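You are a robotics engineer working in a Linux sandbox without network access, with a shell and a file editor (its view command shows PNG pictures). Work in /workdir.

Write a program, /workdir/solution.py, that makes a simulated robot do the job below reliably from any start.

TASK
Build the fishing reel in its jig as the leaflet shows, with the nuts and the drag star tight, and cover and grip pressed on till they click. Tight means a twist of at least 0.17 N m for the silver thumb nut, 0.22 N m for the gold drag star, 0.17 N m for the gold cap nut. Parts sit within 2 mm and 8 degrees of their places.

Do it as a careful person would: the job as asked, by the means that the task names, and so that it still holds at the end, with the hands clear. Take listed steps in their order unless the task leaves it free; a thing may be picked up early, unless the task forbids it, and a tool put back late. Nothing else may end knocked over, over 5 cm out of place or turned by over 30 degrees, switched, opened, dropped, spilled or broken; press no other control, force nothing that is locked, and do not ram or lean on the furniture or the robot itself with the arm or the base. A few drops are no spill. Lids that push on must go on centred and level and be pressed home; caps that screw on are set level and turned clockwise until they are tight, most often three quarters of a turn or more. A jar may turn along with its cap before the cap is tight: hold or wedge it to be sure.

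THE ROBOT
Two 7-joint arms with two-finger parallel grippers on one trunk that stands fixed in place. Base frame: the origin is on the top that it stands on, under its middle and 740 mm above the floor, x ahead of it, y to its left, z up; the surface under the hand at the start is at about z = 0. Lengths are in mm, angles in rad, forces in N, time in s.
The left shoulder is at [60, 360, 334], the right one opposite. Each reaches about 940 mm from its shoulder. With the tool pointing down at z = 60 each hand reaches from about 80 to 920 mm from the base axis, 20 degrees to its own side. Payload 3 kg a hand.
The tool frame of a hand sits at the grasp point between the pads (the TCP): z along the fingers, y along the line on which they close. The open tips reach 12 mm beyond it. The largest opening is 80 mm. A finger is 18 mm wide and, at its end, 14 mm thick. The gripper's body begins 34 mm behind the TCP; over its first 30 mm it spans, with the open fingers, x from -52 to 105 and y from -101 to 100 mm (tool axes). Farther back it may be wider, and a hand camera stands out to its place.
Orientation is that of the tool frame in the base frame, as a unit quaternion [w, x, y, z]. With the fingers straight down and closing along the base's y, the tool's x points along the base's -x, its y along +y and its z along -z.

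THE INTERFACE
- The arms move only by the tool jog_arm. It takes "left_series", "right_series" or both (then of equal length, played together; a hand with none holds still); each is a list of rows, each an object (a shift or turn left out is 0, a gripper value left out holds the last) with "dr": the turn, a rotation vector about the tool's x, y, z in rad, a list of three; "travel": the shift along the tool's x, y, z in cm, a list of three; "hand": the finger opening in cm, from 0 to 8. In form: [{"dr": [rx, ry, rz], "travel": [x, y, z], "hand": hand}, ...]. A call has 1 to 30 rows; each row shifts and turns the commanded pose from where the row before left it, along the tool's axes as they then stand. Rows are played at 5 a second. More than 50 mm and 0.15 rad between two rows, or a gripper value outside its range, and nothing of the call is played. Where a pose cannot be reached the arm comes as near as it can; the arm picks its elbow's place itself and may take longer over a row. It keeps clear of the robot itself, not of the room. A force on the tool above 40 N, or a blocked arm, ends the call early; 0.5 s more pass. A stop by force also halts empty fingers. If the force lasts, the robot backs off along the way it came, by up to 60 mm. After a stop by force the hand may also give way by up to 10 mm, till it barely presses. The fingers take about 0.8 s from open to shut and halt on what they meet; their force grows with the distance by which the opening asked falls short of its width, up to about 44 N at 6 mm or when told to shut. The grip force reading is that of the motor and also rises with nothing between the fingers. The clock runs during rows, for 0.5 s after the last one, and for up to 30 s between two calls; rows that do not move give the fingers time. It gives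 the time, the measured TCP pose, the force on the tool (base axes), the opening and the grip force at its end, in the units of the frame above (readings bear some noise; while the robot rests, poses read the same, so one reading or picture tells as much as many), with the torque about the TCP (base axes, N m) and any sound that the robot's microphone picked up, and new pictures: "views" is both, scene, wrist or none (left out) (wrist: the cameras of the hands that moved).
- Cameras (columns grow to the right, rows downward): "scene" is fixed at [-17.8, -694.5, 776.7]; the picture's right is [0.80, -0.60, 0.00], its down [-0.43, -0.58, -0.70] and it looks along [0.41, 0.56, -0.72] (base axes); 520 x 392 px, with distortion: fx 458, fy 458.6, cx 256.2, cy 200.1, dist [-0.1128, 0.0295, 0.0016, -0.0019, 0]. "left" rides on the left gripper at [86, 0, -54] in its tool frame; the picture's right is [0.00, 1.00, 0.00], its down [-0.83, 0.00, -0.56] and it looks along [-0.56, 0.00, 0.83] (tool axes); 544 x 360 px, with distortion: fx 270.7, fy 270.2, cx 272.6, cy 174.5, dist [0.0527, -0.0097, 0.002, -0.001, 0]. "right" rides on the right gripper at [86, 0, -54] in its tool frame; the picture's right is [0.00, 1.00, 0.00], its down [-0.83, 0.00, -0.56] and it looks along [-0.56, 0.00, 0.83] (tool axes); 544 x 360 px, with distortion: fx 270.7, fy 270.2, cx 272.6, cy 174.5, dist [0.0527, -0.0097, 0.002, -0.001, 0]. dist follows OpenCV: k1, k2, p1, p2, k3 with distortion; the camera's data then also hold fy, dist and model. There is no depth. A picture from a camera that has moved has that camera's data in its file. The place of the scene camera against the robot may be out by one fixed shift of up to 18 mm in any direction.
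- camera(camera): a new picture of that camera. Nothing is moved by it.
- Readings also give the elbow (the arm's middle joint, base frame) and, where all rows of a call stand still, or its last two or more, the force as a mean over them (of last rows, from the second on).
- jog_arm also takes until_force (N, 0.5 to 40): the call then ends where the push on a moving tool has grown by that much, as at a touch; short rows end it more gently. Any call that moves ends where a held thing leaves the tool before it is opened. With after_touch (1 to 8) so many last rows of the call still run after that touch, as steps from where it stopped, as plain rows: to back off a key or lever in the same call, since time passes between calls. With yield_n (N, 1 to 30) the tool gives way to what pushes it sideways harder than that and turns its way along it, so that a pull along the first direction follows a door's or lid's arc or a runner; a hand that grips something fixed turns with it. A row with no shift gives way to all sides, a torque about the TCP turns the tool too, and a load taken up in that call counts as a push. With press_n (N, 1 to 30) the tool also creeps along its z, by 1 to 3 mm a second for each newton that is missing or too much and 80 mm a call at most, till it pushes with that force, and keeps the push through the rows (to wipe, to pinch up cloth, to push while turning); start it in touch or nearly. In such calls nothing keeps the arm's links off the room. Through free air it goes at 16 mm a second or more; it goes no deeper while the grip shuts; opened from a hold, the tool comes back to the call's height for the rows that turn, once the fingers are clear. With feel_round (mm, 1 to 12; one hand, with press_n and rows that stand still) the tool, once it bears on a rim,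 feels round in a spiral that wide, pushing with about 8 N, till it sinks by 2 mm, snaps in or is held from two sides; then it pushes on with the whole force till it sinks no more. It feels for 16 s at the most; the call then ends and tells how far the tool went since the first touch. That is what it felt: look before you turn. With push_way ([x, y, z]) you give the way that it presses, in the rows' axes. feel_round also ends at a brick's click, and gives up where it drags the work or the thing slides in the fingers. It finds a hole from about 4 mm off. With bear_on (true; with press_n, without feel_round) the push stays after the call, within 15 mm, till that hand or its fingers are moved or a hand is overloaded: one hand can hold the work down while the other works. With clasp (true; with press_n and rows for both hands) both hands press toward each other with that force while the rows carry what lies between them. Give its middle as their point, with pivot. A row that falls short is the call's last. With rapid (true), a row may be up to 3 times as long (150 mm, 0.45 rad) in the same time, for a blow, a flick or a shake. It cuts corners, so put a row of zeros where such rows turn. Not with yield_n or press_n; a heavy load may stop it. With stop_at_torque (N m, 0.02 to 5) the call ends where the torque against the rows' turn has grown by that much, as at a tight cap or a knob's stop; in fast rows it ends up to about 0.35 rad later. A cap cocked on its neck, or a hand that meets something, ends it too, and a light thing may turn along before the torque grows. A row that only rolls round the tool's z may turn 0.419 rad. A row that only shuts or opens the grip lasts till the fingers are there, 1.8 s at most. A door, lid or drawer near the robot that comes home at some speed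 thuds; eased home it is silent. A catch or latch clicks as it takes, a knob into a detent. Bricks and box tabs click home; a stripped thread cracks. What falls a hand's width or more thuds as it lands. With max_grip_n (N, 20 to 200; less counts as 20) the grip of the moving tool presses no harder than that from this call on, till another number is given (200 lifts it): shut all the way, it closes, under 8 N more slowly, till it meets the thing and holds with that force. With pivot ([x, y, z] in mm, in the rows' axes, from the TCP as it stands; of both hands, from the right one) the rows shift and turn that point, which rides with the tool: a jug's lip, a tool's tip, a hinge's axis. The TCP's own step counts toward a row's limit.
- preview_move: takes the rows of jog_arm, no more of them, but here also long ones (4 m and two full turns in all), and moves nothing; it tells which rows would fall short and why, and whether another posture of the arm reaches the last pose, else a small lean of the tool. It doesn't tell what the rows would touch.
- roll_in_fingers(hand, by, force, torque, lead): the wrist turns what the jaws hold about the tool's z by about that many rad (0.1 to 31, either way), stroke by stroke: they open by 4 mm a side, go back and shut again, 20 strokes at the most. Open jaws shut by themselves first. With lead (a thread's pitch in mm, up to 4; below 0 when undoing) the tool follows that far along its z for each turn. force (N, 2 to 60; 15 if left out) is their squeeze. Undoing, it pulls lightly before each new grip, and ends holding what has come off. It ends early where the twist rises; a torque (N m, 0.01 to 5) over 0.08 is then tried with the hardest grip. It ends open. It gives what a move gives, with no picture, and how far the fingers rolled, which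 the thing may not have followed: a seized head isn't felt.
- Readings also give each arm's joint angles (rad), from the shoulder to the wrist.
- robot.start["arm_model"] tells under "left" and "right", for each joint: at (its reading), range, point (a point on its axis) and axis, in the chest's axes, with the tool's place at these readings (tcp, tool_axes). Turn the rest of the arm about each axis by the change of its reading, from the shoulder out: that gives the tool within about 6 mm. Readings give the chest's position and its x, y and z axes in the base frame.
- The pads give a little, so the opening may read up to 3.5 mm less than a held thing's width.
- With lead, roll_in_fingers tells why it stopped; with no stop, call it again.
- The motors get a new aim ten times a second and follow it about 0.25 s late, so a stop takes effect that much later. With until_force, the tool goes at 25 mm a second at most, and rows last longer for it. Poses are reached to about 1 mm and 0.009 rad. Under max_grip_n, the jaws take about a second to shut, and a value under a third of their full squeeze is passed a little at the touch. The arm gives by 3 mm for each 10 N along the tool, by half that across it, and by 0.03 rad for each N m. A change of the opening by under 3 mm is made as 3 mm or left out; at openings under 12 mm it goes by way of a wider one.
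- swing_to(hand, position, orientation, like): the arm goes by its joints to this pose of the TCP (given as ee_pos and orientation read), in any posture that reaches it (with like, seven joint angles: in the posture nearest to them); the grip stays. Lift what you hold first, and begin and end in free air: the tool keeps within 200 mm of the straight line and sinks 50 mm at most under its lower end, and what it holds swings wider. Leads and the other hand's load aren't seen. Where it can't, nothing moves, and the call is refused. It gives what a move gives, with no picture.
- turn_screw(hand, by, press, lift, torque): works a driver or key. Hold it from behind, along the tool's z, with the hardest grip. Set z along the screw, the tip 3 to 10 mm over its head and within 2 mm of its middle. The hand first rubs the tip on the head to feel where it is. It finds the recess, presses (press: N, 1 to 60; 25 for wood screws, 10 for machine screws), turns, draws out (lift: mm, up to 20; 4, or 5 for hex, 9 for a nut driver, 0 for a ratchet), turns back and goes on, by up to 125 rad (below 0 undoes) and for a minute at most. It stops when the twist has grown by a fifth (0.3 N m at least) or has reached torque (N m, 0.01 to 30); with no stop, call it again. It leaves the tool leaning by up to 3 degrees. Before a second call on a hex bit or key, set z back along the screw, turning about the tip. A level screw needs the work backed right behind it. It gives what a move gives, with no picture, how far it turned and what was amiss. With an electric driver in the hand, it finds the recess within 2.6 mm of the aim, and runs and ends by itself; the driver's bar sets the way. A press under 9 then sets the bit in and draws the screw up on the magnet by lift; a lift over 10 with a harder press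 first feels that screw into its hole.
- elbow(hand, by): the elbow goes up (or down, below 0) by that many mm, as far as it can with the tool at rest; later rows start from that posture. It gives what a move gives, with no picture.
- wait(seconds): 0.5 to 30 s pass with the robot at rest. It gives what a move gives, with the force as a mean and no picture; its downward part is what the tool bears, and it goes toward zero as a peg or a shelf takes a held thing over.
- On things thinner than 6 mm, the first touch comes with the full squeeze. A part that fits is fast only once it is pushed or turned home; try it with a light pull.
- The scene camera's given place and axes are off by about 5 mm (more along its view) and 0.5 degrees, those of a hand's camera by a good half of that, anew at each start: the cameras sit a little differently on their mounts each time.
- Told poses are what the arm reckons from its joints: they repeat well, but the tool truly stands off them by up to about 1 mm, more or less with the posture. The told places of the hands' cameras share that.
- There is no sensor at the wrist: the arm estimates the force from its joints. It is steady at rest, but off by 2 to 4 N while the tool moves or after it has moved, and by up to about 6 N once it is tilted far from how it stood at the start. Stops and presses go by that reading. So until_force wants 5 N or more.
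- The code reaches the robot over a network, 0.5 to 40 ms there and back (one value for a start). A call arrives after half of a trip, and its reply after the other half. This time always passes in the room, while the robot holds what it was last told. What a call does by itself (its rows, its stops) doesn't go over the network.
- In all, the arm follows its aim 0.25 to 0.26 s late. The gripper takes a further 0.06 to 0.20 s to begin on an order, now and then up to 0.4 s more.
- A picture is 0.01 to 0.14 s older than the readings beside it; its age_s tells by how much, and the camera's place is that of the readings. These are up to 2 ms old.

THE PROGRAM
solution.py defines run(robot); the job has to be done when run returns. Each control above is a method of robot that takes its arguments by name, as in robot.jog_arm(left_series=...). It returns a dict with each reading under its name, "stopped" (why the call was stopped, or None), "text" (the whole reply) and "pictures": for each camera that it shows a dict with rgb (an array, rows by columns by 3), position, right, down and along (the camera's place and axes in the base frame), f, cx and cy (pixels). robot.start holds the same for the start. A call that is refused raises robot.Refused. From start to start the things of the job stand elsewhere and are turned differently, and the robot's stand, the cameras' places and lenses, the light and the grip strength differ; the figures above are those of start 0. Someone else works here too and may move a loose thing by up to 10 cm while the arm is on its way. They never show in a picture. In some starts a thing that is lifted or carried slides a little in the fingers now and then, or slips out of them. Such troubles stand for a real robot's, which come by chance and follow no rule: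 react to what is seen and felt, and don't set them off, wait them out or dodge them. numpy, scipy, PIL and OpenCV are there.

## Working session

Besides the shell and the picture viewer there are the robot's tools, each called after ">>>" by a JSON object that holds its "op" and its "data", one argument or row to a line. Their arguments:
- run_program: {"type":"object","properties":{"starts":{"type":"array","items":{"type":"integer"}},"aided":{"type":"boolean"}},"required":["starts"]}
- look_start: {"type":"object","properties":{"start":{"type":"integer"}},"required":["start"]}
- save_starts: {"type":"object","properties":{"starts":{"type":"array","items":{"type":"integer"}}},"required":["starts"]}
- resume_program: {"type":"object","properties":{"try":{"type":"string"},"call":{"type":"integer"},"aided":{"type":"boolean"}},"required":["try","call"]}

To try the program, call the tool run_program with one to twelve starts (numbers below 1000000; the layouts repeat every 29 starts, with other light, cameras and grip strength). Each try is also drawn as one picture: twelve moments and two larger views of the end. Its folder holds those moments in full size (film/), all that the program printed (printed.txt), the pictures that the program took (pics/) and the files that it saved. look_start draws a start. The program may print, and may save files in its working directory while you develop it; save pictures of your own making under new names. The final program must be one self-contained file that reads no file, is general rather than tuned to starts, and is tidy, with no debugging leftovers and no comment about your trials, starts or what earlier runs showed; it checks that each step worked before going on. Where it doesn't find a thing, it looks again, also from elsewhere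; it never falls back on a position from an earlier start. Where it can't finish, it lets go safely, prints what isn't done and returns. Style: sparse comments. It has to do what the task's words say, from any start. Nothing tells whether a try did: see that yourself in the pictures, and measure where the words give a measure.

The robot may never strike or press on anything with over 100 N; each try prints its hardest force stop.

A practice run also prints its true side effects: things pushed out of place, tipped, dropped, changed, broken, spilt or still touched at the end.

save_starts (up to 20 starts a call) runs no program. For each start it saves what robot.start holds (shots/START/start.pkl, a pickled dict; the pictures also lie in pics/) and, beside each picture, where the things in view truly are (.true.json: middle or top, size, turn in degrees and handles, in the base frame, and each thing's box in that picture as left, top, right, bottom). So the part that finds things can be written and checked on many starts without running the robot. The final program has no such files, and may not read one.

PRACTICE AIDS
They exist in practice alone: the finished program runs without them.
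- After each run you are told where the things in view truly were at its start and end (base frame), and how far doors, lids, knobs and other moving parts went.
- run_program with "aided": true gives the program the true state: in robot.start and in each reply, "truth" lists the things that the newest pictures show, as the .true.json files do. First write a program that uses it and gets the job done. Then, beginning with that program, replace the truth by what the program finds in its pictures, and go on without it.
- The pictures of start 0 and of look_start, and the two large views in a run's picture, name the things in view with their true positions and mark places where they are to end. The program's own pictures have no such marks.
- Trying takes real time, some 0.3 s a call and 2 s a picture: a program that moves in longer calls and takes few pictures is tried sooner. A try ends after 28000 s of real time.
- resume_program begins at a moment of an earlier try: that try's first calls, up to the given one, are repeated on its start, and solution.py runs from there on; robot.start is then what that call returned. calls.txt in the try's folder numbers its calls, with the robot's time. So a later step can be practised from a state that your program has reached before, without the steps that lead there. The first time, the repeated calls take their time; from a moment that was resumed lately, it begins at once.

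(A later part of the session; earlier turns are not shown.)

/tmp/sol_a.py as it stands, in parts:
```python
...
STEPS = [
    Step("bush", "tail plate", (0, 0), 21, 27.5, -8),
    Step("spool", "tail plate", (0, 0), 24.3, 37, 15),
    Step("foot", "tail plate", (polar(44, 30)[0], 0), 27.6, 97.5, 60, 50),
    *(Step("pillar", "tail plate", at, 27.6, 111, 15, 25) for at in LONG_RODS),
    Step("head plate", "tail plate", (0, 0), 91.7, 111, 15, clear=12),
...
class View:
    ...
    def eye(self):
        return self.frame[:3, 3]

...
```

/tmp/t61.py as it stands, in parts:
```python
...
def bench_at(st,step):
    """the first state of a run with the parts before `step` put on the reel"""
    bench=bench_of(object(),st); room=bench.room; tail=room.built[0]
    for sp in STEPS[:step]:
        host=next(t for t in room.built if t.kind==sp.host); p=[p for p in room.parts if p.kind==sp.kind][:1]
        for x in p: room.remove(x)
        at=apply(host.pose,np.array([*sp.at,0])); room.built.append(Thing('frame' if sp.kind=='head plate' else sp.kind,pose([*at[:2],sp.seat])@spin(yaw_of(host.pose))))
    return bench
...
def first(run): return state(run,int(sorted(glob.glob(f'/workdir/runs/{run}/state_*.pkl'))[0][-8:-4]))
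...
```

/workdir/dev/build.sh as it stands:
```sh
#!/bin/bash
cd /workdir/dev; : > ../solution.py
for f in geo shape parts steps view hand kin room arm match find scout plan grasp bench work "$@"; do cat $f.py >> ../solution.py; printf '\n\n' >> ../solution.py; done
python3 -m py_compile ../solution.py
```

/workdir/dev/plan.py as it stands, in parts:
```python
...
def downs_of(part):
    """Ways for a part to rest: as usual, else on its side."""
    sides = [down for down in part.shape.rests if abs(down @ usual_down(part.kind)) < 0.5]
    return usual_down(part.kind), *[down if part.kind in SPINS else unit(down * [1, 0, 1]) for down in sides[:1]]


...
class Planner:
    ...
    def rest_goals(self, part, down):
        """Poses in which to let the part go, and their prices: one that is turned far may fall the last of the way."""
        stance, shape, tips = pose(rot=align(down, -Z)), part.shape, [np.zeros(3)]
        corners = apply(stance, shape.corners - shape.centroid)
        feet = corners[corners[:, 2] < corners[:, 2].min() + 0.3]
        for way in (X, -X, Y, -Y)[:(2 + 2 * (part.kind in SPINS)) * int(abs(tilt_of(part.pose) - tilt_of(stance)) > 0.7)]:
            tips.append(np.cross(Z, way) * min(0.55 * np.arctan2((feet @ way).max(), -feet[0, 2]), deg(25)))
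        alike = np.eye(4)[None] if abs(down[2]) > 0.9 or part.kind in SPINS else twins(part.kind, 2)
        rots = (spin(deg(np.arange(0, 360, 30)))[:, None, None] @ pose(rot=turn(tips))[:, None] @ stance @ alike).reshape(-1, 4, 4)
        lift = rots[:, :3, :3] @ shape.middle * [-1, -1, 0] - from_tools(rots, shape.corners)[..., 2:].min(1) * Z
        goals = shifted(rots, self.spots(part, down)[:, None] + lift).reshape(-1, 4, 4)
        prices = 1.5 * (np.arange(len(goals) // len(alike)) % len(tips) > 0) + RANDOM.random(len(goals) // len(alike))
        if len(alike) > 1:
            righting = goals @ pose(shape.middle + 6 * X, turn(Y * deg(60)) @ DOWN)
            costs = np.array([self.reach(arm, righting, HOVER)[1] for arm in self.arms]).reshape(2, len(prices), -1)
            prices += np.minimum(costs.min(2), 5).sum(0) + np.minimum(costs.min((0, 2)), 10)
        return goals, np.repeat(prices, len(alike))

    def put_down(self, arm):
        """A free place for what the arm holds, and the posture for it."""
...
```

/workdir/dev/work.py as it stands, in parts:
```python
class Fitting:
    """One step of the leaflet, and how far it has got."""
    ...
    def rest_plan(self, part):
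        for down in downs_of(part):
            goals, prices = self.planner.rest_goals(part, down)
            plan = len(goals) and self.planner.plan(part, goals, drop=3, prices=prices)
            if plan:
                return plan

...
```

```bash
cd /workdir; cat dev/devlib.py dev/devrun.py dev/steps.py; cat /tmp/t47.py; cat /tmp/t61.py
```

```text
import pickle, time, traceback, glob, os, sys
np.set_printoptions(suppress=True, precision=2, legacy='1.25', linewidth=200)
NAMES={'brass spool bush':'bush','green braid spool':'spool','reel foot':'foot','frame pillar':'pillar','reel head plate':'head plate','steel pinion':'pinion','brass main gear':'gear','black drag washer':'black washer','steel drag washer':'steel washer','flanged drag sleeve':'sleeve','crank arm':'crank','silver thumb nut':'nut','black gear cover':'cover','gold drag star':'star','gold cap nut':'cap','black crank grip':'grip','reel tail plate':'tail plate'}
DEV=dict(n=0,step=0,shots=[],t0=time.time(),calls=0,time=0)
def _fmt(a):
    if isinstance(a,(float,np.floating)): return f'{a:.2f}'
    if isinstance(a,(list,tuple)): return '('+' '.join(map(_fmt,a))+')'
    if isinstance(a,np.ndarray): return _fmt(a.tolist())
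    return str(a)
def log(*a): open('log.txt','a').write(f"[{DEV['calls']}] "+' '.join(map(_fmt,a))+'\n')
def truth(kind,jig): return [(t['centre']-jig[:3,3],t['size']) for t in DEV['last'].get('truth') or [] if NAMES.get(t['name'])==kind and np.linalg.norm((t['centre']-jig[:3,3])[:2])<70]
def heard(reply): return {k:v for k,v in reply.items() if not k.startswith(('left','right','chest','stopped','time_s','text','pictures','truth'))} or ''
def yaws(kind,arm): return [(t['centre'],t['yaw'],t['tilt']) for t in DEV.get('truth') or [] if NAMES.get(t['name'])==kind and np.linalg.norm((t['centre']-arm.tool[:3,3]))<60]
_call=Arm.call
def _c(self,name,**kw):
    try: r=_call(self,name,**kw)
    except Trouble as e:
        open('trace.txt','a').write(f"  refused {self.hand} {name} {_fmt(kw.get('position',''))} like {_fmt(kw.get('like',''))} from {_fmt(self.joints)} {e}\n"); raise
    DEV['calls']+=1; DEV['last']=r; DEV['truth']=r.get('truth') or DEV.get('truth')
    if name!='camera':
        o={k:(len(v) if k.endswith('series') else _fmt(v)) for k,v in kw.items() if k not in('hand','orientation')}
        open('trace.txt','a').write(f"{DEV['calls']} {r.get('time_s')} {self.hand} {name} {o} -> {_fmt(self.tool[:3,3])} q {_fmt(self.joints)} F {_fmt(self.read('contact_force'))} gap {self.gap} {heard(r)} {(r['stopped'] or '')[:110]}\n")
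    if r.get('stopped') and ('limit' in r['stopped'] or 'block' in r['stopped']): log('!! FORCE',DEV['calls'],self.hand,name,r['stopped'][:120])
    return r
Arm.call=_c
_look=Arm.look
def _rec(self):
    v=_look(self); p=dict(DEV['last']['pictures'][self.hand]); v.raw=p['rgb']; v.n=DEV['n']; DEV['n']+=1
    DEV['shots'].append(dict(p,n=v.n,hand=self.hand,tool=v.tool,gap=v.gap,mount=self.mount.copy(),white=self.white,bare=np.packbits(v.bare),truth=DEV['last'].get('truth'),notes=[],load=self.load and (self.load.kind,self.load_pose))); v.rec=DEV['shots'][-1]
    return v
Arm.look=_rec
def note(view,tag,things): view.rec['notes'].append((tag,[(t.kind,t.pose.copy()) for t in things]))
def flush():
    if DEV['shots']: pickle.dump(DEV['shots'],open(f"shots_{DEV['step']:02d}_{DEV['shots'][0]['n']:03d}.pkl",'wb')); DEV['shots']=[]
def off_truth(thing,tool=None):
    k={'frame':'head plate'}.get(thing.kind,thing.kind); T=[t for t in DEV.get('truth') or [] if NAMES.get(t['name'])==k]
    if not T: return '-'
    t=min(T,key=lambda t:np.linalg.norm(t['centre']-thing.middle)); d=t['centre']-thing.middle
    return '<'+' '.join(f'{x:.1f}' for x in (d if tool is None else d@tool[:3,:3]))+f" y{t['yaw']} t{t['tilt']}>"
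def peek(arm,kind,do):
    if not do or not DEV.get('truth'): return ''
    arm.call('camera',camera=arm.hand); return yaws(kind,arm)
def checkpoint(bench):
    import resource
    bench.arms[0].call('wait',seconds=0.5)
    rd=bench.arms[0].readings; room=bench.room; T=lambda ts:[(t.kind,t.pose) for t in ts]
    st=dict(step=DEV['step'],calls=DEV['calls'],n=DEV['n'],rd={k:v for k,v in rd.items() if k!='pictures'},jig=room.jig.pose,leaflet=room.leaflet.pose,boards=T(room.boards),parts=T(room.parts),built=T(room.built),mat=room.mat,missing=bench.missing,
            arms=[(a.mount,a.white,a.aim) for a in bench.arms],tag='step')
    pickle.dump(st,open(f"state_{DEV['calls']:04d}.pkl",'wb')); log('== STEP',DEV['step'],STEPS[min(DEV['step'],18)].kind,'t',rd['time_s'],'real',time.time()-DEV['t0'],'cpu',time.process_time(),'MB',resource.getrusage(0).ru_maxrss//1000)
def bench_of(robot,st,start={}):
    class R:
        Refused=getattr(robot,'Refused',Exception)
        def __getattr__(s,k): return getattr(robot,k)
    R.start=dict({**st['rd'],**start},pictures={h:dict(rgb=np.full((360,544,3),99,np.uint8)) for h in('left','right')})
    bench=make_bench(R()); room=bench.room; U=lambda ts:[Thing(k,p) for k,p,*_ in ts]
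    room.jig,room.leaflet,room.boards,room.parts,room.built,room.mat=Thing('jig',st['jig']),Thing('leaflet',st['leaflet']),U(st['boards']),U(st['parts']),U(st['built']),st['mat']; bench.missing=st['missing']
    if not any(t.kind=='tail plate' for t in room.built): room.built=[Thing('tail plate',st['jig'])]+[Thing('frame',t.pose) if t.kind=='head plate' else t for t in room.built]
    for a,(m,w,aim,*_) in zip(bench.arms,st['arms']): a.mount,a.white,a.aim=m,w,aim
    return bench
def restore(robot):
    here=os.path.basename(os.getcwd()); pat='*start'+here.split('start')[1] if 'start' in here else '*'
    S=[pickle.load(open(f,'rb')) for f in sorted(glob.glob(f'/workdir/runs/{pat}/state_*.pkl'),key=os.path.getmtime)[::-1][:1500]]
    st=min(S,key=lambda s:abs(s['rd']['time_s']-robot.start['time_s'])/50+sum(np.abs(np.array(s['rd'][k])-robot.start[k]).sum() for k in ('left_joint angles','right_joint angles') if k in robot.start))
    DEV.update(step=st['step'],calls=st['calls'],n=st['n']); log('resumed',st['step'],st['calls'],st['rd']['time_s'],robot.start.get('time_s'),os.getcwd())
    return bench_of(robot,st,{k:v for k,v in robot.start.items() if k!='pictures'})
LAST=19
def run(robot):
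    bench=None
    try:
        if robot.start.get('time_s',1)>0: bench=restore(robot)
        else:
            bench=make_bench(robot); bench.learn(); flush()
            log('mat',bench.room.mat,'jig',bench.room.jig.pose[:2,3],'missing',bench.missing,os.getcwd())
        while DEV['step']<LAST:
            checkpoint(bench); Fitting(STEPS[DEV['step']],bench).complete(); flush(); DEV['step']+=1
        checkpoint(bench)
    except Exception: log(traceback.format_exc())
    flush(); print('end at step',DEV['step'])
    for a in bench.arms: retire(a)
    log('END',DEV['step'],time.time()-DEV['t0'])
# A line along which the pads may close on a part, and the directions from which they may do so.
Site = namedtuple("Site", "at width low high azimuths cost", defaults=((0,), 0.0))
AROUND, ACROSS = tuple(range(0, 360, 20)), (0, 180)
SITES = {
    "bush": [Site((0, 0), 22, 6.7, 16)],
    "spool": [Site((0, 0), 6.2, 72, 91), Site((0, 0), 71, 65, 67, cost=3)],
    "pillar": [Site((0, 0), 13, 40, 64)],
    "foot": [Site((0, 0), 57, 40, 64, ACROSS), *(Site(at, 13, 44, 64, AROUND, 4) for at in TUBES)],
    "head plate": [Site(SHAFT, 12, 25, 57, AROUND)],
    "nut": [Site((0, 0), 25, 4, 14)],
    "gear": [Site((0, 0), 34, 0, 10)],
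    "pinion": [Site((0, 0), 13.6, 0, 12)],
    "black washer": [Site((0, 0), 30, 0, 2.5)],
    "steel washer": [Site((0, 0), 30, 0, 3)],
    "sleeve": [Site((0, 0), 18, 2, 17)],
    "cover": [Site((0, 0), 43, 5, 25, ACROSS), Site((0, 0), 43, 5, 25, (20, 160, 200, 340), 1),
              Site((7.5, 0), 57, 5, 25, (70, 90, 110, 250, 270, 290), 4)],
    "star": [Site((7, 0), 52, 2, 10.7, ACROSS)],
    "crank": [*(Site((x, 0), 18, 0, 8, ACROSS, abs(x - 14) / 15) for x in (14, 0, 32)), Site(PIN, 5.6, 10, 29, AROUND, 9)],
    "cap": [Site((0, 0), 24.8, 0, 10.3)],
    "grip": [Site((0, 0), 26.8, 8, 28)],
}
SPINS = {"foot": 1, "head plate": 1, "cover": 1, "crank": 1, "star": 5}
REVERSIBLE = ("pillar", "foot", "gear", "pinion", "black washer", "steel washer")

# The leaflet's steps. Heights of the part's underside over the bench: where it ends, and where it meets its host's rim.
# It comes down from `clear` mm over that rim, with the hand leaning by about `lean`, and may fall the last `drop` mm.
Step = namedtuple("Step", "kind host at seat entry lean drop finish clear", defaults=(0, 0, None, 8))
STEPS = [
    Step("bush", "tail plate", (0, 0), 21, 27.5, -8),
    Step("spool", "tail plate", (0, 0), 24.3, 37, 15),
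    Step("foot", "tail plate", (polar(44, 30)[0], 0), 27.6, 97.5, 60, 50),
    *(Step("pillar", "tail plate", at, 27.6, 111, 15, 25) for at in LONG_RODS),
    Step("head plate", "tail plate", (0, 0), 91.7, 111, 15, clear=12),
    *(Step("nut", "frame", at, 101.7, 111, finish="screw") for at in LONG_RODS),
    Step("pinion", "frame", (0, 0), 101.7, 116, 30, 3),
    Step("gear", "frame", SHAFT, 101.7, 150, 30, 20),
    Step("black washer", "frame", SHAFT, 111.7, 150, 30, 15),
    Step("steel washer", "frame", SHAFT, 114.2, 150, 30, 15),
    Step("black washer", "frame", SHAFT, 117, 150, 30, 15),
    Step("sleeve", "frame", SHAFT, 119.5, 150, 30, 10),
    Step("cover", "frame", SHAFT, 101.7, 116, 15, finish="click"),
    Step("star", "frame", SHAFT, 137, 150, finish="screw"),
    Step("crank", "frame", SHAFT, 150.7, 157.7, 15, clear=15),
    Step("cap", "frame", SHAFT, 158.7, 167.4, finish="screw"),
    Step("grip", "crank", PIN, 158.7, 180.2, finish="click"),
]

# Pitch, and the squeeze at which the pads slip on the part at nearly twice the twist that it needs.
THREADS = {"nut": (1.0, 44), "star": (1.25, 32), "cap": (1.0, 44)}


def usual_down(kind):
    return X if kind == "foot" else -Z


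@cache
def twins(kind, spins=None):
    """The turns of a part's own frame that leave it looking the same."""
    turns = spin(np.linspace(0, TURN, spins or SPINS.get(kind, 36), endpoint=False))
    flip = pose(Z * shape_of(kind).high[2], turn(X * np.pi))
    return np.vstack([turns, flip @ turns]) if kind in REVERSIBLE else turns
# dry run of the flow with a kinematic stand-in, from a recorded state
import os; os.makedirs('/tmp/dry',exist_ok=True); os.chdir('/tmp/dry'); open('log.txt','w')
exec(open('/workdir/solution.py').read())
_fh=Fitting.find_host
def _f2(s,*a):
    try: _fh(s,*a)
    except Trouble: pass
Fitting.find_host=_f2
class Fake:
    class Refused(Exception): pass
    def __init__(s,rd):
        s.r=dict(rd,stopped=None,text=''); s.r.pop('heard',None); s.ch={h:Chain(rd['arm_model'][h],np.array(rd['chest position']),rd['chest axes']) for h in('left','right')}; s.w=25; s.n=0
    def set(s,h,q,T=None):
        T=s.ch[h].forward(q)[0][0] if T is None else T
        s.r.update({h+'_joint angles':list(q),h+'_ee_pos':list(T[:3,3]),h+'_orientation':Rotation.from_matrix(T[:3,:3]).as_quat(scalar_first=True)}); return dict(s.r)
    def swing_to(s,hand,position,orientation,like): return s.set(hand,np.array(like),pose(position,Rotation.from_quat(orientation,scalar_first=True).as_matrix()))
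    def wait(s,seconds): return dict(s.r)
    def jog_arm(s,**kw):
        stop=None
        for h in('left','right'):
            if h+'_series' not in kw: continue
            q=np.array(s.r[h+'_joint angles']); P=pose(kw.get('pivot',(0,0,0))); T=pose(s.r[h+'_ee_pos'],Rotation.from_quat(s.r[h+'_orientation'],scalar_first=True).as_matrix())
            for r in kw[h+'_series']:
                assert np.linalg.norm(r.get('dr',[0,0,0]))<=(0.45 if kw.get('rapid') else 0.15),r
                T=T@P@pose(np.array(r.get('travel',[0,0,0]))*10,turn(r.get('dr',[0,0,0])))@inv(P)
                if 'hand' in r: s.r[h+'_finger_gap']=r['hand']*10 or s.w
                q=s.ch[h].solve(T,q,rounds=6)[0][0]
                if 'stop_at_torque' in kw:
                    s.n+=1
                    if s.n>25: stop='torque'; break
            s.set(h,q,T)
        return dict(s.r,stopped=stop)
    def camera(s,camera):
        T=pose(s.r[camera+'_ee_pos'],Rotation.from_quat(s.r[camera+'_orientation'],scalar_first=True).as_matrix()); R=T[:3,:3]
        return dict(s.r,pictures={camera:dict(rgb=np.random.default_rng(0).integers(60,90,(360,544,3)).astype(np.uint8),position=apply(T,CAMERA),right=R@Y,down=R@np.cross(CAMERA_AXIS,Y),along=R@CAMERA_AXIS,f=270,cx=272,cy=175)})
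for run,call in (('014_start2',401),('026_start2',1649),('026_start2',2138),('026_start2',1577)):
    st=pickle.load(open(f'/workdir/runs/{run}/state_{call:04d}.pkl','rb')); F=Fake(st['rd']); bench=bench_of(F,st); f=Fitting(STEPS[st['step']],bench)
    part=f.part=next(p for p in bench.room.parts if p.kind==f.kind)
    for _ in range(2):
        plan,direct=f.choose(part); F.w=plan.width; arm=plan.arm; part.pose=plan.pick@inv(plan.hold); arm.grip(plan.gap)
        bench.stereo(arm,shifted(plan.pick,Z*HOVER),plan.pick_joints,part.middle,[part]); arm.take(part,plan.hold,plan.width); arm.move(shifted(arm.aim,Z*HOVER))
        if direct: break
        f.set_down(arm)
    f.plan,f.twin=plan,inv(f.seat)@plan.goal
    if f.step.finish=='screw':
        low=arm.lower; arm.lower=lambda h:low(h+6.5*THREADS[f.kind][0])
    f.mount(); print(f.kind,plan.cost,f.fast,f.locate([])[1]); f.regrip(shifted(f.seat,Z*4)); f.recover(); retire(arm)
print(open('log.txt').read()[:9000])
open('log.txt','w')
f.verify(); print(f.left_at, bench.missing); print(open('log.txt').read()[:3000])
# planner on the true hard poses of the dev layouts and on random placements
import os,sys,json; os.makedirs('/tmp/dry',exist_ok=True); os.chdir('/tmp/dry')
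exec(open('/workdir/solution.py').read())
def state(run,call): return pickle.load(open(f'/workdir/runs/{run}/state_{call:04d}.pkl','rb'))
def bench_at(st,step):
    """the first state of a run with the parts before `step` put on the reel"""
    bench=bench_of(object(),st); room=bench.room; tail=room.built[0]
    for sp in STEPS[:step]:
        host=next(t for t in room.built if t.kind==sp.host); p=[p for p in room.parts if p.kind==sp.kind][:1]
        for x in p: room.remove(x)
        at=apply(host.pose,np.array([*sp.at,0])); room.built.append(Thing('frame' if sp.kind=='head plate' else sp.kind,pose([*at[:2],sp.seat])@spin(yaw_of(host.pose))))
    return bench
def chain(bench,step,part,rng,verbose=False):
    f=Fitting(STEPS[step],bench); out=[]
    for i in range(5):
        t0=time.process_time()
        try: plan,direct=f.choose(part)
        except Trouble as e: out.append('FAIL'); return False,out
        out.append(f"{'direct' if direct else 'rest'} c{plan.cost:.1f} {plan.arm.hand[0]} t{np.degrees(tilt_of(plan.goal)):.0f} lean{np.degrees(np.arcsin(plan.pick[2,0])):.0f} cpu{time.process_time()-t0:.0f}")
        if direct: return True,out
        arm=plan.arm; part.pose=plan.pick@inv(plan.hold); bench.room.remove(part); arm.load,arm.load_pose=part,inv(plan.hold)
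        rd=arm.readings; rd[arm.hand+'_finger_gap']=plan.width; rd[arm.hand+'_ee_pos']=plan.pick[:3,3]; rd[arm.hand+'_orientation']=Rotation.from_matrix(plan.pick[:3,:3]).as_quat(scalar_first=True); rd[arm.hand+'_joint angles']=plan.pick_joints
        try: goal,q=f.planner.put_down(arm)
        except Trouble: out.append('NOPLACE'); arm.load=None; bench.room.parts.append(part); return False,out
        arm.load=None; bench.room.parts.append(part); f.regrasps+=1
        out[-1]+=f" -> t{np.degrees(tilt_of(goal)):.0f}"
        down=max(downs_of(part),key=lambda d:max(-(goal@tw)[2,:3]@d for tw in twins(part.kind,2 if part.kind not in SPINS else None)))
        tw=max(twins(part.kind,2 if part.kind not in SPINS else None),key=lambda tw:-(goal@tw)[2,:3]@down); goal=goal@tw
        c=apply(goal,part.shape.middle); P=pose(c,align(goal[:3,:3]@down,-Z))@pose(-c)@goal
        P[2,3]+=bench.room.floor(c)-apply(P,part.shape.corners)[:,2].min(); part.pose=P
    return False,out
def first(run): return state(run,int(sorted(glob.glob(f'/workdir/runs/{run}/state_*.pkl'))[0][-8:-4]))
def drop(bench,part,down,rng,xy=None):
    room=bench.room; jy=room.jig.pose[1,3]; jx=room.jig.pose[0,3]; others=room.points([part]); T=cKDTree(others)
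    for _ in range(999):
        P=spin(rng.uniform(0,7))@pose(rot=align(down,-Z)); c=np.array([jx+rng.uniform(-235,305),jy+rng.uniform(-520,520),0]) if xy is None else np.array([*xy,0.])
        P=shifted(P,c-apply(P,part.shape.middle)*[1,1,0]); C=apply(P,part.shape.corners); h=np.r_[room.floor(C,1),room.floor(C,-1)]
        if np.ptp(h) or h[0]>10: continue
        P[2,3]+=h[0]-C[:,2].min(); pts=apply(P,part.shape.shell); pts=pts[pts[:,2]>h[0]+4] if (pts[:,2]>h[0]+4).any() else pts+4*Z
        o=others[others[:,2]>h[0]+1]
        if xy is None and cKDTree(o[:,:2]).query(pts[:,:2])[0].min()<12: continue
        if any(np.linalg.norm((c-a.chain.point[0])[:2])<130 for a in bench.arms) and xy is None: continue
        if xy is None and (np.linalg.norm(c[:2])<110 or apply(inv(room.leaflet.pose),c)[0]>-20 and abs(apply(inv(room.leaflet.pose),c)[2])<230): continue
        if xy is None:
            L=apply(inv(room.leaflet.pose),c); left=part.kind in('bush','spool','foot','head plate','nut','pillar')
            if not(-80<c[1]<570 if left else -480<c[1]<200) or L[0]>-25-part.shape.radius*0.6 and abs(L[2])<250+part.shape.radius: continue
        part.pose=P; return
    raise RuntimeError
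if __name__=='__main__':
    rng=np.random.default_rng(int(os.environ.get('SEED',0)))
    for run,step,down,xy in (('027_start8',0,None,None),('027_start9',16,-Y,(443,-395)),('027_start0',18,None,None),('027_start14',18,None,None),('027_start5',13,None,None),('027_start5',6,None,None),('027_start5',7,None,None)):
        bench=bench_at(first(run),step); kind=STEPS[step].kind; ps=[p for p in bench.room.parts if p.kind==kind]
        if not ps: ps=[Thing(kind,np.eye(4))]; bench.room.parts+=ps
        part=ps[0]
        if down is not None: drop(bench,part,down,rng,xy)
        print(run,kind,part.middle,np.degrees(tilt_of(part.pose)).round(),*chain(bench,step,part,rng),flush=True)
```

```bash
cd /workdir/dev && ./build.sh devlib devrun && time python3 /tmp/t47.py 2>&1 | cut -c1-220 | head -90
```

```text
nut 0.5206851531955118 True False
star 2.748113850908323 False False
grip 1.0593751986133533 False False
cover 6.356725365172313 False False
[11]   gap 25.00 25 0.00 (0.00 -0.00 -0.00) (1.00 1.10 -0.40)
[17]    held (-0.01 0.12 -0.07) px 0.38 (0.06 -0.08 -0.08 -0.08) true <-97.6 2.8 136.0 y-68.0 t0>
[17]   host frame (0.01 -0.03 -0.04) (0.04 -0.01 -0.05) (0.24 0.21 0.20 0.16 0.17) yaw -0.58 <2.8 -1.9 34.0 y-96.0 t4>
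[19]    held (-0.01 0.12 -0.07) px 0.38 (0.06 -0.08 -0.08 -0.08) true <-97.6 3.0 119.0 y-68.0 t0>
[20]    lower 0.00 (1.00 1.10 -0.40) False {'arm_model': {'left': {'at': [0.35709, -0.05201, 0.07522, 2.20837, 0.00419, 0.98506, 0.43022], 'range': [[-2.86234, 2.86234], [-1.72788, 1.72788], [-2.86234, 2.86234], [0.10472
[20]   inserted (0.00 0.00 6.50) drop 0.00 inside 7.80
[20]   screw (0.00 88.00) 6.50 (1.09 0.12 0.00 2.55 -0.00 0.47 -0.99)
[25]    stroke 0.00 88.00 False 0.24 25.00 0.00 ((0.00 0.00) (0.00 0.00)) (0.00 0.00) -0.03 5.45 ()
[30]    stroke 0.00 88.00 False 0.49 25.00 0.00 ((0.00 0.00) (0.00 0.00)) (0.00 0.00) -0.03 5.20 ()
[35]    stroke 0.00 88.00 False 0.73 25.00 0.00 ((0.00 0.00) (0.00 0.00)) (0.00 0.00) -0.03 4.96 ()
[39]    stroke 0.00 88.00 False 0.98 25.00 0.00 ((0.00 0.00) (0.00 0.00)) (0.00 0.00) -0.03 4.72 
[43]    stroke 0.00 88.00 False 1.22 25.00 0.00 ((0.00 0.00) (0.00 0.00)) (0.00 0.00) -0.03 4.47 
[47]    stroke 0.00 88.00 False 1.47 25.00 0.00 ((0.00 0.00) (0.00 0.00)) (0.00 0.00) -0.03 4.23 
[51]    stroke 0.00 88.00 False 1.71 25.00 0.00 ((0.00 0.00) (0.00 0.00)) (0.00 0.00) -0.03 3.98 
[55]    stroke 0.00 88.00 False 1.96 25.00 0.00 ((0.00 0.00) (0.00 0.00)) (0.00 0.00) -0.03 3.74 
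[59]    stroke 0.00 88.00 False 2.20 25.00 0.00 ((0.00 0.00) (0.00 0.00)) (0.00 0.00) -0.03 3.49 
[63]    stroke 0.00 88.00 False 2.44 25.00 0.00 ((0.00 0.00) (0.00 0.00)) (0.00 0.00) -0.03 3.25 
[67]    stroke 0.00 88.00 False 2.69 25.00 0.00 ((0.00 0.00) (0.00 0.00)) (0.00 0.00) -0.03 3.00 
[71]    stroke 0.00 88.00 False 2.93 25.00 0.00 ((0.00 0.00) (0.00 0.00)) (0.00 0.00) -0.03 2.76 
[75]    stroke 0.00 88.00 False 3.18 25.00 0.00 ((0.00 0.00) (0.00 0.00)) (0.00 0.00) -0.03 2.52 
[79]    stroke 0.00 88.00 False 3.42 25.00 0.00 ((0.00 0.00) (0.00 0.00)) (0.00 0.00) -0.03 2.27 
[83]    stroke 0.00 88.00 False 3.67 25.00 0.00 ((0.00 0.00) (0.00 0.00)) (0.00 0.00) -0.03 2.03 
[87]    stroke 0.00 88.00 False 3.91 25.00 0.00 ((0.00 0.00) (0.00 0.00)) (0.00 0.00) -0.03 1.78 
[91]    stroke 0.00 88.00 False 4.16 25.00 0.00 ((0.00 0.00) (0.00 0.00)) (0.00 0.00) -0.03 1.54 
[95]    stroke 0.00 88.00 False 4.40 25.00 0.00 ((0.00 0.00) (0.00 0.00)) (0.00 0.00) -0.03 1.29 
[99]    stroke 0.00 88.00 False 4.64 25.00 0.00 ((0.00 0.00) (0.00 0.00)) (0.00 0.00) -0.03 1.05 
[103]    stroke 0.00 88.00 False 4.89 25.00 0.00 ((0.00 0.00) (0.00 0.00)) (0.00 0.00) -0.03 0.80 
[107]    stroke 0.00 88.00 False 5.13 25.00 0.00 ((0.00 0.00) (0.00 0.00)) (0.00 0.00) -0.03 0.56 
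[111]    stroke 0.00 88.00 False 5.38 25.00 0.00 ((0.00 0.00) (0.00 0.00)) (0.00 0.00) -0.03 0.32 
[115]    stroke 0.00 88.00 False 5.62 25.00 0.00 ((0.00 0.00) (0.00 0.00)) (0.00 0.00) -0.03 0.07 
[119]    stroke 0.00 28.00 False 5.70 25.00 0.00 ((0.00 0.00) (0.00 0.00)) (0.00 0.00) -0.03 0.20 
[124]    stroke 0.00 72.00 False 5.90 25.00 0.00 ((0.00 0.00) (0.00 0.00)) (0.00 0.00) -0.03 -0.15 ()
[129]    stroke 0.00 72.00 False 6.10 25.00 0.00 ((0.00 0.00) (0.00 0.00)) (0.00 0.00) -0.03 -0.35 ()
[134]    stroke 0.00 43.20 True 6.22 25.00 0.00 ((0.00 0.00) (0.00 0.00)) (0.00 0.00) -0.03 -0.27 ()
[139]    stroke 0.00 7.20 True 6.24 25.00 0.00 ((0.00 0.00) (0.00 0.00)) (0.00 0.00) -0.03 -0.05 ()
[144]    stroke 0.00 7.20 True 6.26 25.00 0.00 ((0.00 0.00) (0.00 0.00)) (0.00 0.00) -0.03 -0.05 ()
[149]    stroke 0.00 72.00 False 6.46 25.00 0.00 ((0.00 0.00) (0.00 0.00)) (0.00 0.00) -0.03 -0.45 ()
[154]    stroke 0.00 72.00 False 6.66 25.00 0.00 ((0.00 0.00) (0.00 0.00)) (0.00 0.00) -0.03 -0.45 ()
[161]   host frame (-0.02 0.20 0.01) (0.00 -0.00 -0.05) (0.25 0.24 0.25 0.24 0.24) yaw -0.63 <2.9 -2.1 34.0 y-96.0 t4>
[161]   check (0.00 4.50 6.00 7.50) (0.00 0.00 0.00 0.00) 0 (0.00 0.00 0.00) true <-50.6 83.4 -101.7 y-68.0 t0>
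[167]   gap 25.00 25 0.00 (0.00 0.00 0.00) (1.00 1.10 -0.40)
[169]    lower 0.00 (1.00 1.10 -0.40) False {'arm_model': {'left': {'at': [0.35709, -0.05201, 0.07522, 2.20837, 0.00419, 0.98506, 0.43022], 'range': [[-2.86234, 2.86234], [-1.72788, 1.72788], [-2.86234, 2.86234], [0.1047
[169]   inserted (-0.00 -0.00 6.50) drop 0.00 inside 7.80
[169]   screw (0.00 88.00) 6.50 (1.09 0.12 0.00 2.55 -0.00 0.47 -0.99)
[174]    stroke 0.00 88.00 False 0.24 25.00 0.00 ((0.00 0.00) (0.00 0.00)) (0.00 0.00) -0.03 5.45 ()
[179]    stroke 0.00 88.00 False 0.49 25.00 0.00 ((0.00 0.00) (0.00 0.00)) (0.00 0.00) -0.03 5.20 ()
[184]    stroke 0.00 88.00 False 0.73 25.00 0.00 ((0.00 0.00) (0.00 0.00)) (0.00 0.00) -0.03 4.96 ()
[188]    stroke 0.00 88.00 False 0.98 25.00 0.00 ((0.00 0.00) (0.00 0.00)) (0.00 0.00) -0.03 4.72 
[192]    stroke 0.00 88.00 False 1.22 25.00 0.00 ((0.00 0.00) (0.00 0.00)) (0.00 0.00) -0.03 4.47 
[196]    stroke 0.00 88.00 False 1.47 25.00 0.00 ((0.00 0.00) (0.00 0.00)) (0.00 0.00) -0.03 4.23 
[200]    stroke 0.00 88.00 False 1.71 25.00 0.00 ((0.00 0.00) (0.00 0.00)) (0.00 0.00) -0.03 3.98 
[204]    stroke 0.00 88.00 False 1.96 25.00 0.00 ((0.00 0.00) (0.00 0.00)) (0.00 0.00) -0.03 3.74 
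[208]    stroke 0.00 88.00 False 2.20 25.00 0.00 ((0.00 0.00) (0.00 0.00)) (0.00 0.00) -0.03 3.49 
[212]    stroke 0.00 88.00 False 2.44 25.00 0.00 ((0.00 0.00) (0.00 0.00)) (0.00 0.00) -0.03 3.25 
[216]    stroke 0.00 88.00 False 2.69 25.00 0.00 ((0.00 0.00) (0.00 0.00)) (0.00 0.00) -0.03 3.00 
[220]    stroke 0.00 88.00 False 2.93 25.00 0.00 ((0.00 0.00) (0.00 0.00)) (0.00 0.00) -0.03 2.76 
[224]    stroke 0.00 88.00 False 3.18 25.00 0.00 ((0.00 0.00) (0.00 0.00)) (0.00 0.00) -0.03 2.52 
[228]    stroke 0.00 88.00 False 3.42 25.00 0.00 ((0.00 0.00) (0.00 0.00)) (0.00 0.00) -0.03 2.27 
[232]    stroke 0.00 88.00 False 3.67 25.00 0.00 ((0.00 0.00) (0.00 0.00)) (0.00 0.00) -0.03 2.03 
[236]    stroke 0.00 88.00 False 3.91 25.00 0.00 ((0.00 0.00) (0.00 0.00)) (0.00 0.00) -0.03 1.78 
[240]    stroke 0.00 88.00 False 4.16 25.00 0.00 ((0.00 0.00) (0.00 0.00)) (0.00 0.00) -0.03 1.54 
[244]    stroke 0.00 88.00 False 4.40 25.00 0.00 ((0.00 0.00) (0.00 0.00)) (0.00 0.00) -0.03 1.29 
[248]    s
None ['cover']
[1074]   host frame (0.01 -0.09 0.04) (0.01 0.02 -0.20) (0.24 0.21 0.21 0.17 0.17) yaw -2.47 <0.3 -0.4 -0.2 y-93.0 t0>
[1074]   check (0.04 5.96 7.60 10.47) (0.25 0.22 0.23 0.24) 0 (-0.11 0.13 0.04) true <159.0 -7.2 -101.2 y-144.0 t0>
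[1080]   host frame (-0.03 -0.08 0.03) (0.03 -0.04 0.00) (0.24 0.21 0.21 0.17 0.17) yaw -2.47 <0.4 -0.3 -0.3 y-93.0 t0>
[1080]   check (0.02 4.46 6.00 3.07 10.43) (0.25 0.27 0.25 0.26 0.20) 0 (-0.19 0.06 0.02) true <159.1 -7.0 -101.2 y-144.0 t0>

real	1m24.892s
user	1m25.855s
sys	0m0.571s
```

```bash
cat > /tmp/t90.py <<'E'
import runpy
g=runpy.run_path('/tmp/t61.py'); globals().update(g)
bench=bench_at(first('034_start41'),0)
for kind,step in (('bush',0),('crank',16),('grip',18),('foot',2)):
    f=Fitting(STEPS[0],bench); part=next(p for p in bench.room.parts if p.kind==kind)
    f.planner.spots=lambda part,down,count=3: np.reshape([],(-1,3))
    for d in downs_of(part): print(kind,[a.shape for a in f.planner.rest_goals(part,d)])
    print(f.rest_plan(part))
    arm=bench.arms[0]; arm.load,arm.load_pose=part,np.eye(4)
    try: f.planner.put_down(arm)
    except Trouble as e: print('T',e)
    arm.load=None
E
cd /tmp && python3 t90.py
```

```text
bush [(0, 4, 4), (0,)]Traceback (most recent call last):
  File "/tmp/t90.py", line 7, in <module>
    for d in downs_of(part): print(kind,[a.shape for a in f.planner.rest_goals(part,d)])
                                                          ~~~~~~~~~~~~~~~~~~~~^^^^^^^^
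  File "<string>", line 1602, in rest_goals
ValueError: cannot reshape array of size 0 into shape (2,0,newaxis)
```

```bash
cd /workdir/dev && sed -i 's/\.reshape(2, len(prices), -1)/.reshape(2, -1, len(alike))/' plan.py && grep -n "len(alike))" plan.py && sed -i 's/\.reshape(2, -1, len(alike))/.reshape(2, len(prices), len(alike))/' plan.py && ./build.sh devlib devrun && cd /tmp && python3 t90.py
```

```text
153:        prices = 1.5 * (np.arange(len(goals) // len(alike)) % len(tips) > 0) + RANDOM.random(len(goals) // len(alike))
156:            costs = np.array([self.reach(arm, righting, HOVER)[1] for arm in self.arms]).reshape(2, -1, len(alike))
158:        return goals, np.repeat(prices, len(alike))
bush [(0, 4, 4), (0,)]
bush [(0, 4, 4), (0,)]
None
T there is no place to put the bush down
crank [(0, 4, 4), (0,)]
crank [(0, 4, 4), (0,)]
None
T there is no place to put the crank down
grip [(0, 4, 4), (0,)]
grip [(0, 4, 4), (0,)]
None
T there is no place to put the grip down
foot [(0, 4, 4), (0,)]
foot [(0, 4, 4), (0,)]
None
T there is no place to put the foot down
```

>>> {"op": "run_program", "data": {
  "starts": [44,74,32,36,58,63,66],
  "aided": true
}}

```text
start 44: the program ran to its end; ended at 2488 s after 1526 calls; force stops 0; side effects: none; picture: runs/035_start44/film.png
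truly, at the start (base frame, mm): brass spool bush middle [306.0, 230.0, 18.0], turned -24.0 degrees; green braid spool middle [369.0, 457.0, 47.0], turned -140.0 degrees; reel foot middle [282.0, 458.0, 13.0], turned -25.0 degrees; frame pillar middle [228.0, 271.0, 42.0], turned -94.0 degrees; frame pillar middle [224.0, 216.0, 42.0], turned -94.0 degrees; reel head plate middle [303.0, 128.0, 48.0], turned -8.0 degrees; steel pinion middle [451.0, 7.0, 6.0], turned 74.0 degrees; brass main gear middle [325.0, -476.0, 5.0], turned -4.0 degrees; black drag washer middle [350.0, -140.0, 19.0], turned -90.0 degrees; steel drag washer middle [350.0, -210.0, 20.0], turned -90.0 degrees; black drag washer middle [350.0, -280.0, 19.0], turned -90.0 degrees; flanged drag sleeve middle [237.0, -357.0, 15.0], turned 42.0 degrees; crank arm middle [503.0, -278.0, 15.0], turned -39.0 degrees; silver thumb nut middle [388.0, 247.0, 17.0], turned 105.0 degrees; silver thumb nut middle [495.0, 380.0, 7.0], turned -83.0 degrees; black gear cover middle [150.0, 1.0, 13.0], turned 46.0 degrees
truly, at the end (base frame, mm): green braid spool middle [285.0, 0.0, 70.0], turned -120.0 degrees; reel foot middle [329.0, -2.0, 60.0], turned 87.0 degrees; frame pillar middle [268.0, -40.0, 60.0], turned 71.0 degrees; reel head plate middle [285.0, 1.0, 129.0], turned -93.0 degrees; crank arm middle [283.0, 0.0, 166.0], turned -95.0 degrees; silver thumb nut middle [272.0, 43.0, 109.0], turned 134.0 degrees; silver thumb nut middle [268.0, -40.0, 109.0], turned 82.0 degrees; black gear cover middle [267.0, 2.0, 114.0], turned -92.0 degrees; gold drag star middle [259.0, 4.0, 143.0], turned 119.0 degrees; gold cap nut middle [260.0, 2.0, 166.0], turned 104.0 degrees; black crank grip middle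 [321.0, -3.0, 175.0], turned 63.0 degrees
end at step 19

start 74: the program ran to its end; ended at 3195 s after 1731 calls; force stops 0; side effects: none; picture: runs/035_start74/film.png
truly, at the start (base frame, mm): brass spool bush middle [402.0, 559.0, 8.0], turned 161.0 degrees; green braid spool middle [248.0, 227.0, 54.0], turned -179.0 degrees; frame pillar middle [283.0, 360.0, 42.0], turned -90.0 degrees; frame pillar middle [283.0, 305.0, 42.0], turned -90.0 degrees; reel head plate middle [400.0, 267.0, 48.0], turned -90.0 degrees; steel pinion middle [338.0, 182.0, 6.0], turned 102.0 degrees; brass main gear middle [433.0, -165.0, 15.0], turned -169.0 degrees; black drag washer middle [350.0, -40.0, 19.0], turned -90.0 degrees; steel drag washer middle [350.0, -110.0, 20.0], turned -90.0 degrees; black drag washer middle [350.0, -180.0, 19.0], turned -90.0 degrees; flanged drag sleeve middle [456.0, -48.0, 19.0], turned 1.0 degrees; crank arm middle [316.0, -44.0, 25.0], turned 45.0 degrees; silver thumb nut middle [184.0, 270.0, 7.0], turned 168.0 degrees; silver thumb nut middle [353.0, 542.0, 7.0], turned -84.0 degrees; black gear cover middle [337.0, -332.0, 21.0], turned -51.0 degrees; gold drag star middle [110.0, 13.0, 6.0], turned 85.0 degrees
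truly, at the end (base frame, mm): green braid spool middle [285.0, 101.0, 70.0], turned 173.0 degrees; reel foot middle [329.0, 99.0, 60.0], turned 87.0 degrees; frame pillar middle [268.0, 61.0, 60.0], turned -92.0 degrees; reel head plate middle [285.0, 101.0, 129.0], turned -93.0 degrees; flanged drag sleeve middle [260.0, 102.0, 128.0], turned -134.0 degrees; crank arm middle [283.0, 102.0, 166.0], turned -92.0 degrees; silver thumb nut middle [268.0, 61.0, 109.0], turned -132.0 degrees; silver thumb nut middle [272.0, 143.0, 109.0], turned -145.0 degrees; black gear cover middle [267.0, 102.0, 114.0], turned -94.0 degrees; gold drag star middle [261.0, 100.0, 143.0], turned -56.0 degrees; gold cap nut middle [260.0, 102.0, 166.0], turned -94.0 degrees; black crank grip middle [321.0, 100.0, 175.0], turned -36.0 degrees
end at step 19

start 32: the program ran to its end; ended at 2024 s after 1339 calls; force stops 0; side effects: none; picture: runs/035_start32/film.png
truly, at the start (base frame, mm): brass spool bush middle [191.0, 169.0, 8.0], turned -164.0 degrees; green braid spool middle [453.0, 479.0, 47.0], turned 141.0 degrees; reel foot middle [486.0, 313.0, 13.0], turned 80.0 degrees; frame pillar middle [276.0, 286.0, 42.0], turned -91.0 degrees; frame pillar middle [275.0, 231.0, 42.0], turned -91.0 degrees; reel head plate middle [391.0, 191.0, 48.0], turned -91.0 degrees; brass main gear middle [392.0, -62.0, 5.0], turned 161.0 degrees; black drag washer middle [354.0, -154.0, 19.0], turned -90.0 degrees; steel drag washer middle [354.0, -224.0, 20.0], turned -90.0 degrees; black drag washer middle [354.0, -294.0, 19.0], turned -90.0 degrees; flanged drag sleeve middle [465.0, -315.0, 19.0], turned -174.0 degrees; crank arm middle [400.0, -403.0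, 25.0], turned 89.0 degrees; silver thumb nut middle [456.0, -20.0, 7.0], turned -27.0 degrees; silver thumb nut middle [403.0, 35.0, 7.0], turned 162.0 degrees; black gear cover middle [418.0, -235.0, 23.0], turned -121.0 degrees; gold drag star middle [278.0, -290.0, 16.0], turned -50.0 degrees
truly, at the end (base frame, mm): green braid spool middle [285.0, 0.0, 70.0], turned -152.0 degrees; reel foot middle [329.0, -1.0, 60.0], turned -93.0 degrees; frame pillar middle [268.0, -40.0, 60.0], turned 138.0 degrees; frame pillar middle [272.0, 43.0, 60.0], turned -132.0 degrees; reel head plate middle [285.0, 1.0, 129.0], turned -93.0 degrees; flanged drag sleeve middle [260.0, 2.0, 128.0], turned -78.0 degrees; crank arm middle [283.0, 1.0, 166.0], turned -93.0 degrees; silver thumb nut middle [268.0, -40.0, 109.0], turned -44.0 degrees; silver thumb nut middle [272.0, 43.0, 109.0], turned 109.0 degrees; black gear cover middle [267.0, 1.0, 114.0], turned -93.0 degrees; gold drag star middle [262.0, 1.0, 143.0], turned -16.0 degrees; gold cap nut middle [259.0, 2.0, 166.0], turned 95.0 degrees; black crank grip middle [321.0, -1.0, 175.0], turned 129.0 degrees
end at step 19

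start 36: the program ran to its end; ended at 2164 s after 1385 calls; force stops 0; side effects: none; picture: runs/035_start36/film.png
truly, at the start (base frame, mm): brass spool bush middle [386.0, -46.0, 8.0], turned -147.0 degrees; green braid spool middle [505.0, 345.0, 46.0], turned 7.0 degrees; reel foot middle [542.0, 513.0, 13.0], turned -44.0 degrees; frame pillar middle [286.0, 256.0, 42.0], turned -90.0 degrees; frame pillar middle [286.0, 201.0, 42.0], turned -90.0 degrees; reel head plate middle [403.0, 163.0, 48.0], turned -90.0 degrees; steel pinion middle [166.0, -52.0, 6.0], turned 78.0 degrees; brass main gear middle [441.0, 50.0, 5.0], turned 92.0 degrees; black drag washer middle [350.0, -140.0, 19.0], turned -90.0 degrees; steel drag washer middle [350.0, -210.0, 20.0], turned -90.0 degrees; black drag washer middle [350.0, -280.0, 19.0], turned -90.0 degrees; flanged drag sleeve middle [182.0, -382.0, 9.0], turned -152.0 degrees; crank arm middle [460.0, -345.0, 27.0], turned -143.0 degrees; silver thumb nut middle [330.0, 286.0, 17.0], turned 47.0 degrees; black gear cover middle [255.0, -224.0, 23.0], turned 68.0 degrees; gold drag star middle [416.0, -212.0, 16.0], turned -15.0 degrees
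truly, at the end (base frame, mm): green braid spool middle [285.0, 1.0, 70.0], turned -15.0 degrees; reel foot middle [329.0, -1.0, 60.0], turned 87.0 degrees; frame pillar middle [272.0, 43.0, 60.0], turned -15.0 degrees; frame pillar middle [268.0, -40.0, 60.0], turned -108.0 degrees; reel head plate middle [285.0, 1.0, 129.0], turned -93.0 degrees; flanged drag sleeve middle [260.0, 2.0, 128.0], turned 39.0 degrees; crank arm middle [283.0, 1.0, 166.0], turned -93.0 degrees; silver thumb nut middle [268.0, -39.0, 109.0], turned -123.0 degrees; silver thumb nut middle [272.0, 43.0, 109.0], turned -118.0 degrees; black gear cover middle [267.0, 2.0, 114.0], turned -94.0 degrees; gold drag star middle [258.0, 1.0, 143.0], turned -139.0 degrees; gold cap nut middle [260.0, 2.0, 166.0], turned -174.0 degrees; black crank grip middle [321.0, -1.0, 175.0], turned -68.0 degrees
end at step 19

start 58: the program ran to its end; ended at 3768 s after 2396 calls; force stops 0; side effects: none; picture: runs/035_start58/film.png
truly, at the start (base frame, mm): brass spool bush middle [210.0, -129.0, 8.0], turned -63.0 degrees; green braid spool middle [347.0, 353.0, 56.0], turned 180.0 degrees; reel foot middle [232.0, 447.0, 13.0], turned 167.0 degrees; frame pillar middle [267.0, 255.0, 42.0], turned -95.0 degrees; frame pillar middle [262.0, 200.0, 42.0], turned -95.0 degrees; reel head plate middle [380.0, 201.0, 48.0], turned 68.0 degrees; steel pinion middle [321.0, -322.0, 16.0], turned 83.0 degrees; brass main gear middle [65.0, -143.0, 5.0], turned -150.0 degrees; black drag washer middle [350.0, -140.0, 19.0], turned -90.0 degrees; steel drag washer middle [350.0, -210.0, 20.0], turned -90.0 degrees; black drag washer middle [350.0, -280.0, 19.0], turned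 -90.0 degrees; flanged drag sleeve middle [502.0, -337.0, 9.0], turned 18.0 degrees; crank arm middle [421.0, -356.0, 31.0], turned -129.0 degrees; silver thumb nut middle [221.0, 289.0, 9.0], turned 52.0 degrees; silver thumb nut middle [456.0, 398.0, 17.0], turned 108.0 degrees; black gear cover middle [412.0, -252.0, 23.0], turned -164.0 degrees
truly, at the end (base frame, mm): green braid spool middle [285.0, 1.0, 70.0], turned -25.0 degrees; reel foot middle [329.0, -1.0, 60.0], turned 87.0 degrees; frame pillar middle [267.0, -39.0, 60.0], turned -158.0 degrees; reel head plate middle [285.0, 1.0, 129.0], turned -93.0 degrees; crank arm middle [283.0, 0.0, 166.0], turned -96.0 degrees; silver thumb nut middle [268.0, -39.0, 109.0], turned -107.0 degrees; silver thumb nut middle [272.0, 43.0, 109.0], turned -18.0 degrees; black gear cover middle [267.0, 2.0, 114.0], turned -93.0 degrees; gold drag star middle [260.0, 4.0, 143.0], turned 79.0 degrees; gold cap nut middle [260.0, 2.0, 166.0], turned 138.0 degrees; black crank grip middle [345.0, -90.0, 16.0], turned 110.0 degrees
end at step 18

start 63: the program ran to its end; ended at 2437 s after 1495 calls; force stops 0; side effects: none; picture: runs/035_start63/film.png
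truly, at the start (base frame, mm): brass spool bush middle [195.0, 231.0, 8.0], turned 30.0 degrees; green braid spool middle [506.0, 364.0, 46.0], turned 97.0 degrees; reel foot middle [133.0, 474.0, 13.0], turned 117.0 degrees; frame pillar middle [283.0, 260.0, 42.0], turned -90.0 degrees; frame pillar middle [283.0, 205.0, 42.0], turned -90.0 degrees; reel head plate middle [420.0, 185.0, 48.0], turned -91.0 degrees; steel pinion middle [433.0, -277.0, 16.0], turned 94.0 degrees; brass main gear middle [493.0, -311.0, 5.0], turned -104.0 degrees; black drag washer middle [350.0, -140.0, 19.0], turned -90.0 degrees; steel drag washer middle [350.0, -210.0, 20.0], turned -90.0 degrees; black drag washer middle [350.0, -280.0, 19.0], turned -90.0 degrees; flanged drag sleeve middle [402.0, -433.0, 15.0], turned 142.0 degrees; crank arm middle [281.0, -413.0, 25.0], turned -48.0 degrees; silver thumb nut middle [237.0, 153.0, 11.0], turned -116.0 degrees; silver thumb nut middle [388.0, 333.0, 17.0], turned -18.0 degrees; black gear cover middle [422.0, 36.0, 13.0], turned 74.0 degrees
truly, at the end (base frame, mm): green braid spool middle [285.0, 1.0, 70.0], turned -10.0 degrees; reel foot middle [329.0, -1.0, 60.0], turned 87.0 degrees; frame pillar middle [272.0, 43.0, 60.0], turned 54.0 degrees; frame pillar middle [268.0, -39.0, 60.0], turned -16.0 degrees; reel head plate middle [285.0, 1.0, 129.0], turned -93.0 degrees; flanged drag sleeve middle [260.0, 3.0, 128.0], turned -168.0 degrees; crank arm middle [283.0, 0.0, 166.0], turned -95.0 degrees; silver thumb nut middle [272.0, 43.0, 109.0], turned 154.0 degrees; silver thumb nut middle [268.0, -40.0, 109.0], turned -73.0 degrees; black gear cover middle [267.0, 2.0, 114.0], turned -93.0 degrees; gold drag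 star middle [259.0, 0.0, 143.0], turned -98.0 degrees; gold cap nut middle [260.0, 2.0, 166.0], turned -129.0 degrees; black crank grip middle [321.0, -4.0, 175.0], turned -172.0 degrees
end at step 19

start 66: the program ran to its end; ended at 2851 s after 1690 calls; force stops 0; side effects: none; picture: runs/035_start66/film.png
truly, at the start (base frame, mm): brass spool bush middle [230.0, 252.0, 11.0], turned -87.0 degrees; green braid spool middle [362.0, 500.0, 47.0], turned 66.0 degrees; reel foot middle [278.0, 209.0, 23.0], turned 0.0 degrees; frame pillar middle [283.0, 310.0, 42.0], turned -90.0 degrees; frame pillar middle [283.0, 255.0, 42.0], turned -90.0 degrees; reel head plate middle [586.0, 446.0, 38.0], turned -175.0 degrees; steel pinion middle [330.0, -343.0, 16.0], turned -56.0 degrees; brass main gear middle [75.0, -37.0, 5.0], turned -83.0 degrees; black drag washer middle [358.0, -98.0, 19.0], turned -89.0 degrees; steel drag washer middle [358.0, -168.0, 20.0], turned -89.0 degrees; black drag washer middle [359.0, -238.0, 19.0], turned -89.0 degrees; flanged drag sleeve middle [214.0, -389.0, 9.0], turned -13.0 degrees; crank arm middle [499.0, -280.0, 15.0], turned -18.0 degrees; silver thumb nut middle [223.0, 400.0, 7.0], turned 65.0 degrees; silver thumb nut middle [294.0, 378.0, 17.0], turned 95.0 degrees; black gear cover middle [131.0, 64.0, 13.0], turned -5.0 degrees
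truly, at the end (base frame, mm): green braid spool middle [285.0, 51.0, 70.0], turned 95.0 degrees; reel foot middle [329.0, 49.0, 60.0], turned -93.0 degrees; frame pillar middle [267.0, 10.0, 60.0], turned 114.0 degrees; frame pillar middle [272.0, 93.0, 60.0], turned 63.0 degrees; reel head plate middle [285.0, 51.0, 129.0], turned -93.0 degrees; flanged drag sleeve middle [260.0, 52.0, 128.0], turned -35.0 degrees; crank arm middle [283.0, 51.0, 166.0], turned -94.0 degrees; silver thumb nut middle [272.0, 93.0, 109.0], turned 153.0 degrees; silver thumb nut middle [268.0, 10.0, 109.0], turned -87.0 degrees; black gear cover middle [267.0, 52.0, 114.0], turned -93.0 degrees; gold drag star middle [261.0, 54.0, 143.0], turned 61.0 degrees; gold cap nut middle [260.0, 52.0, 166.0], turned 9.0 degrees; black crank grip middle [321.0, 48.0, 175.0], turned -53.0 degrees
end at step 19
```

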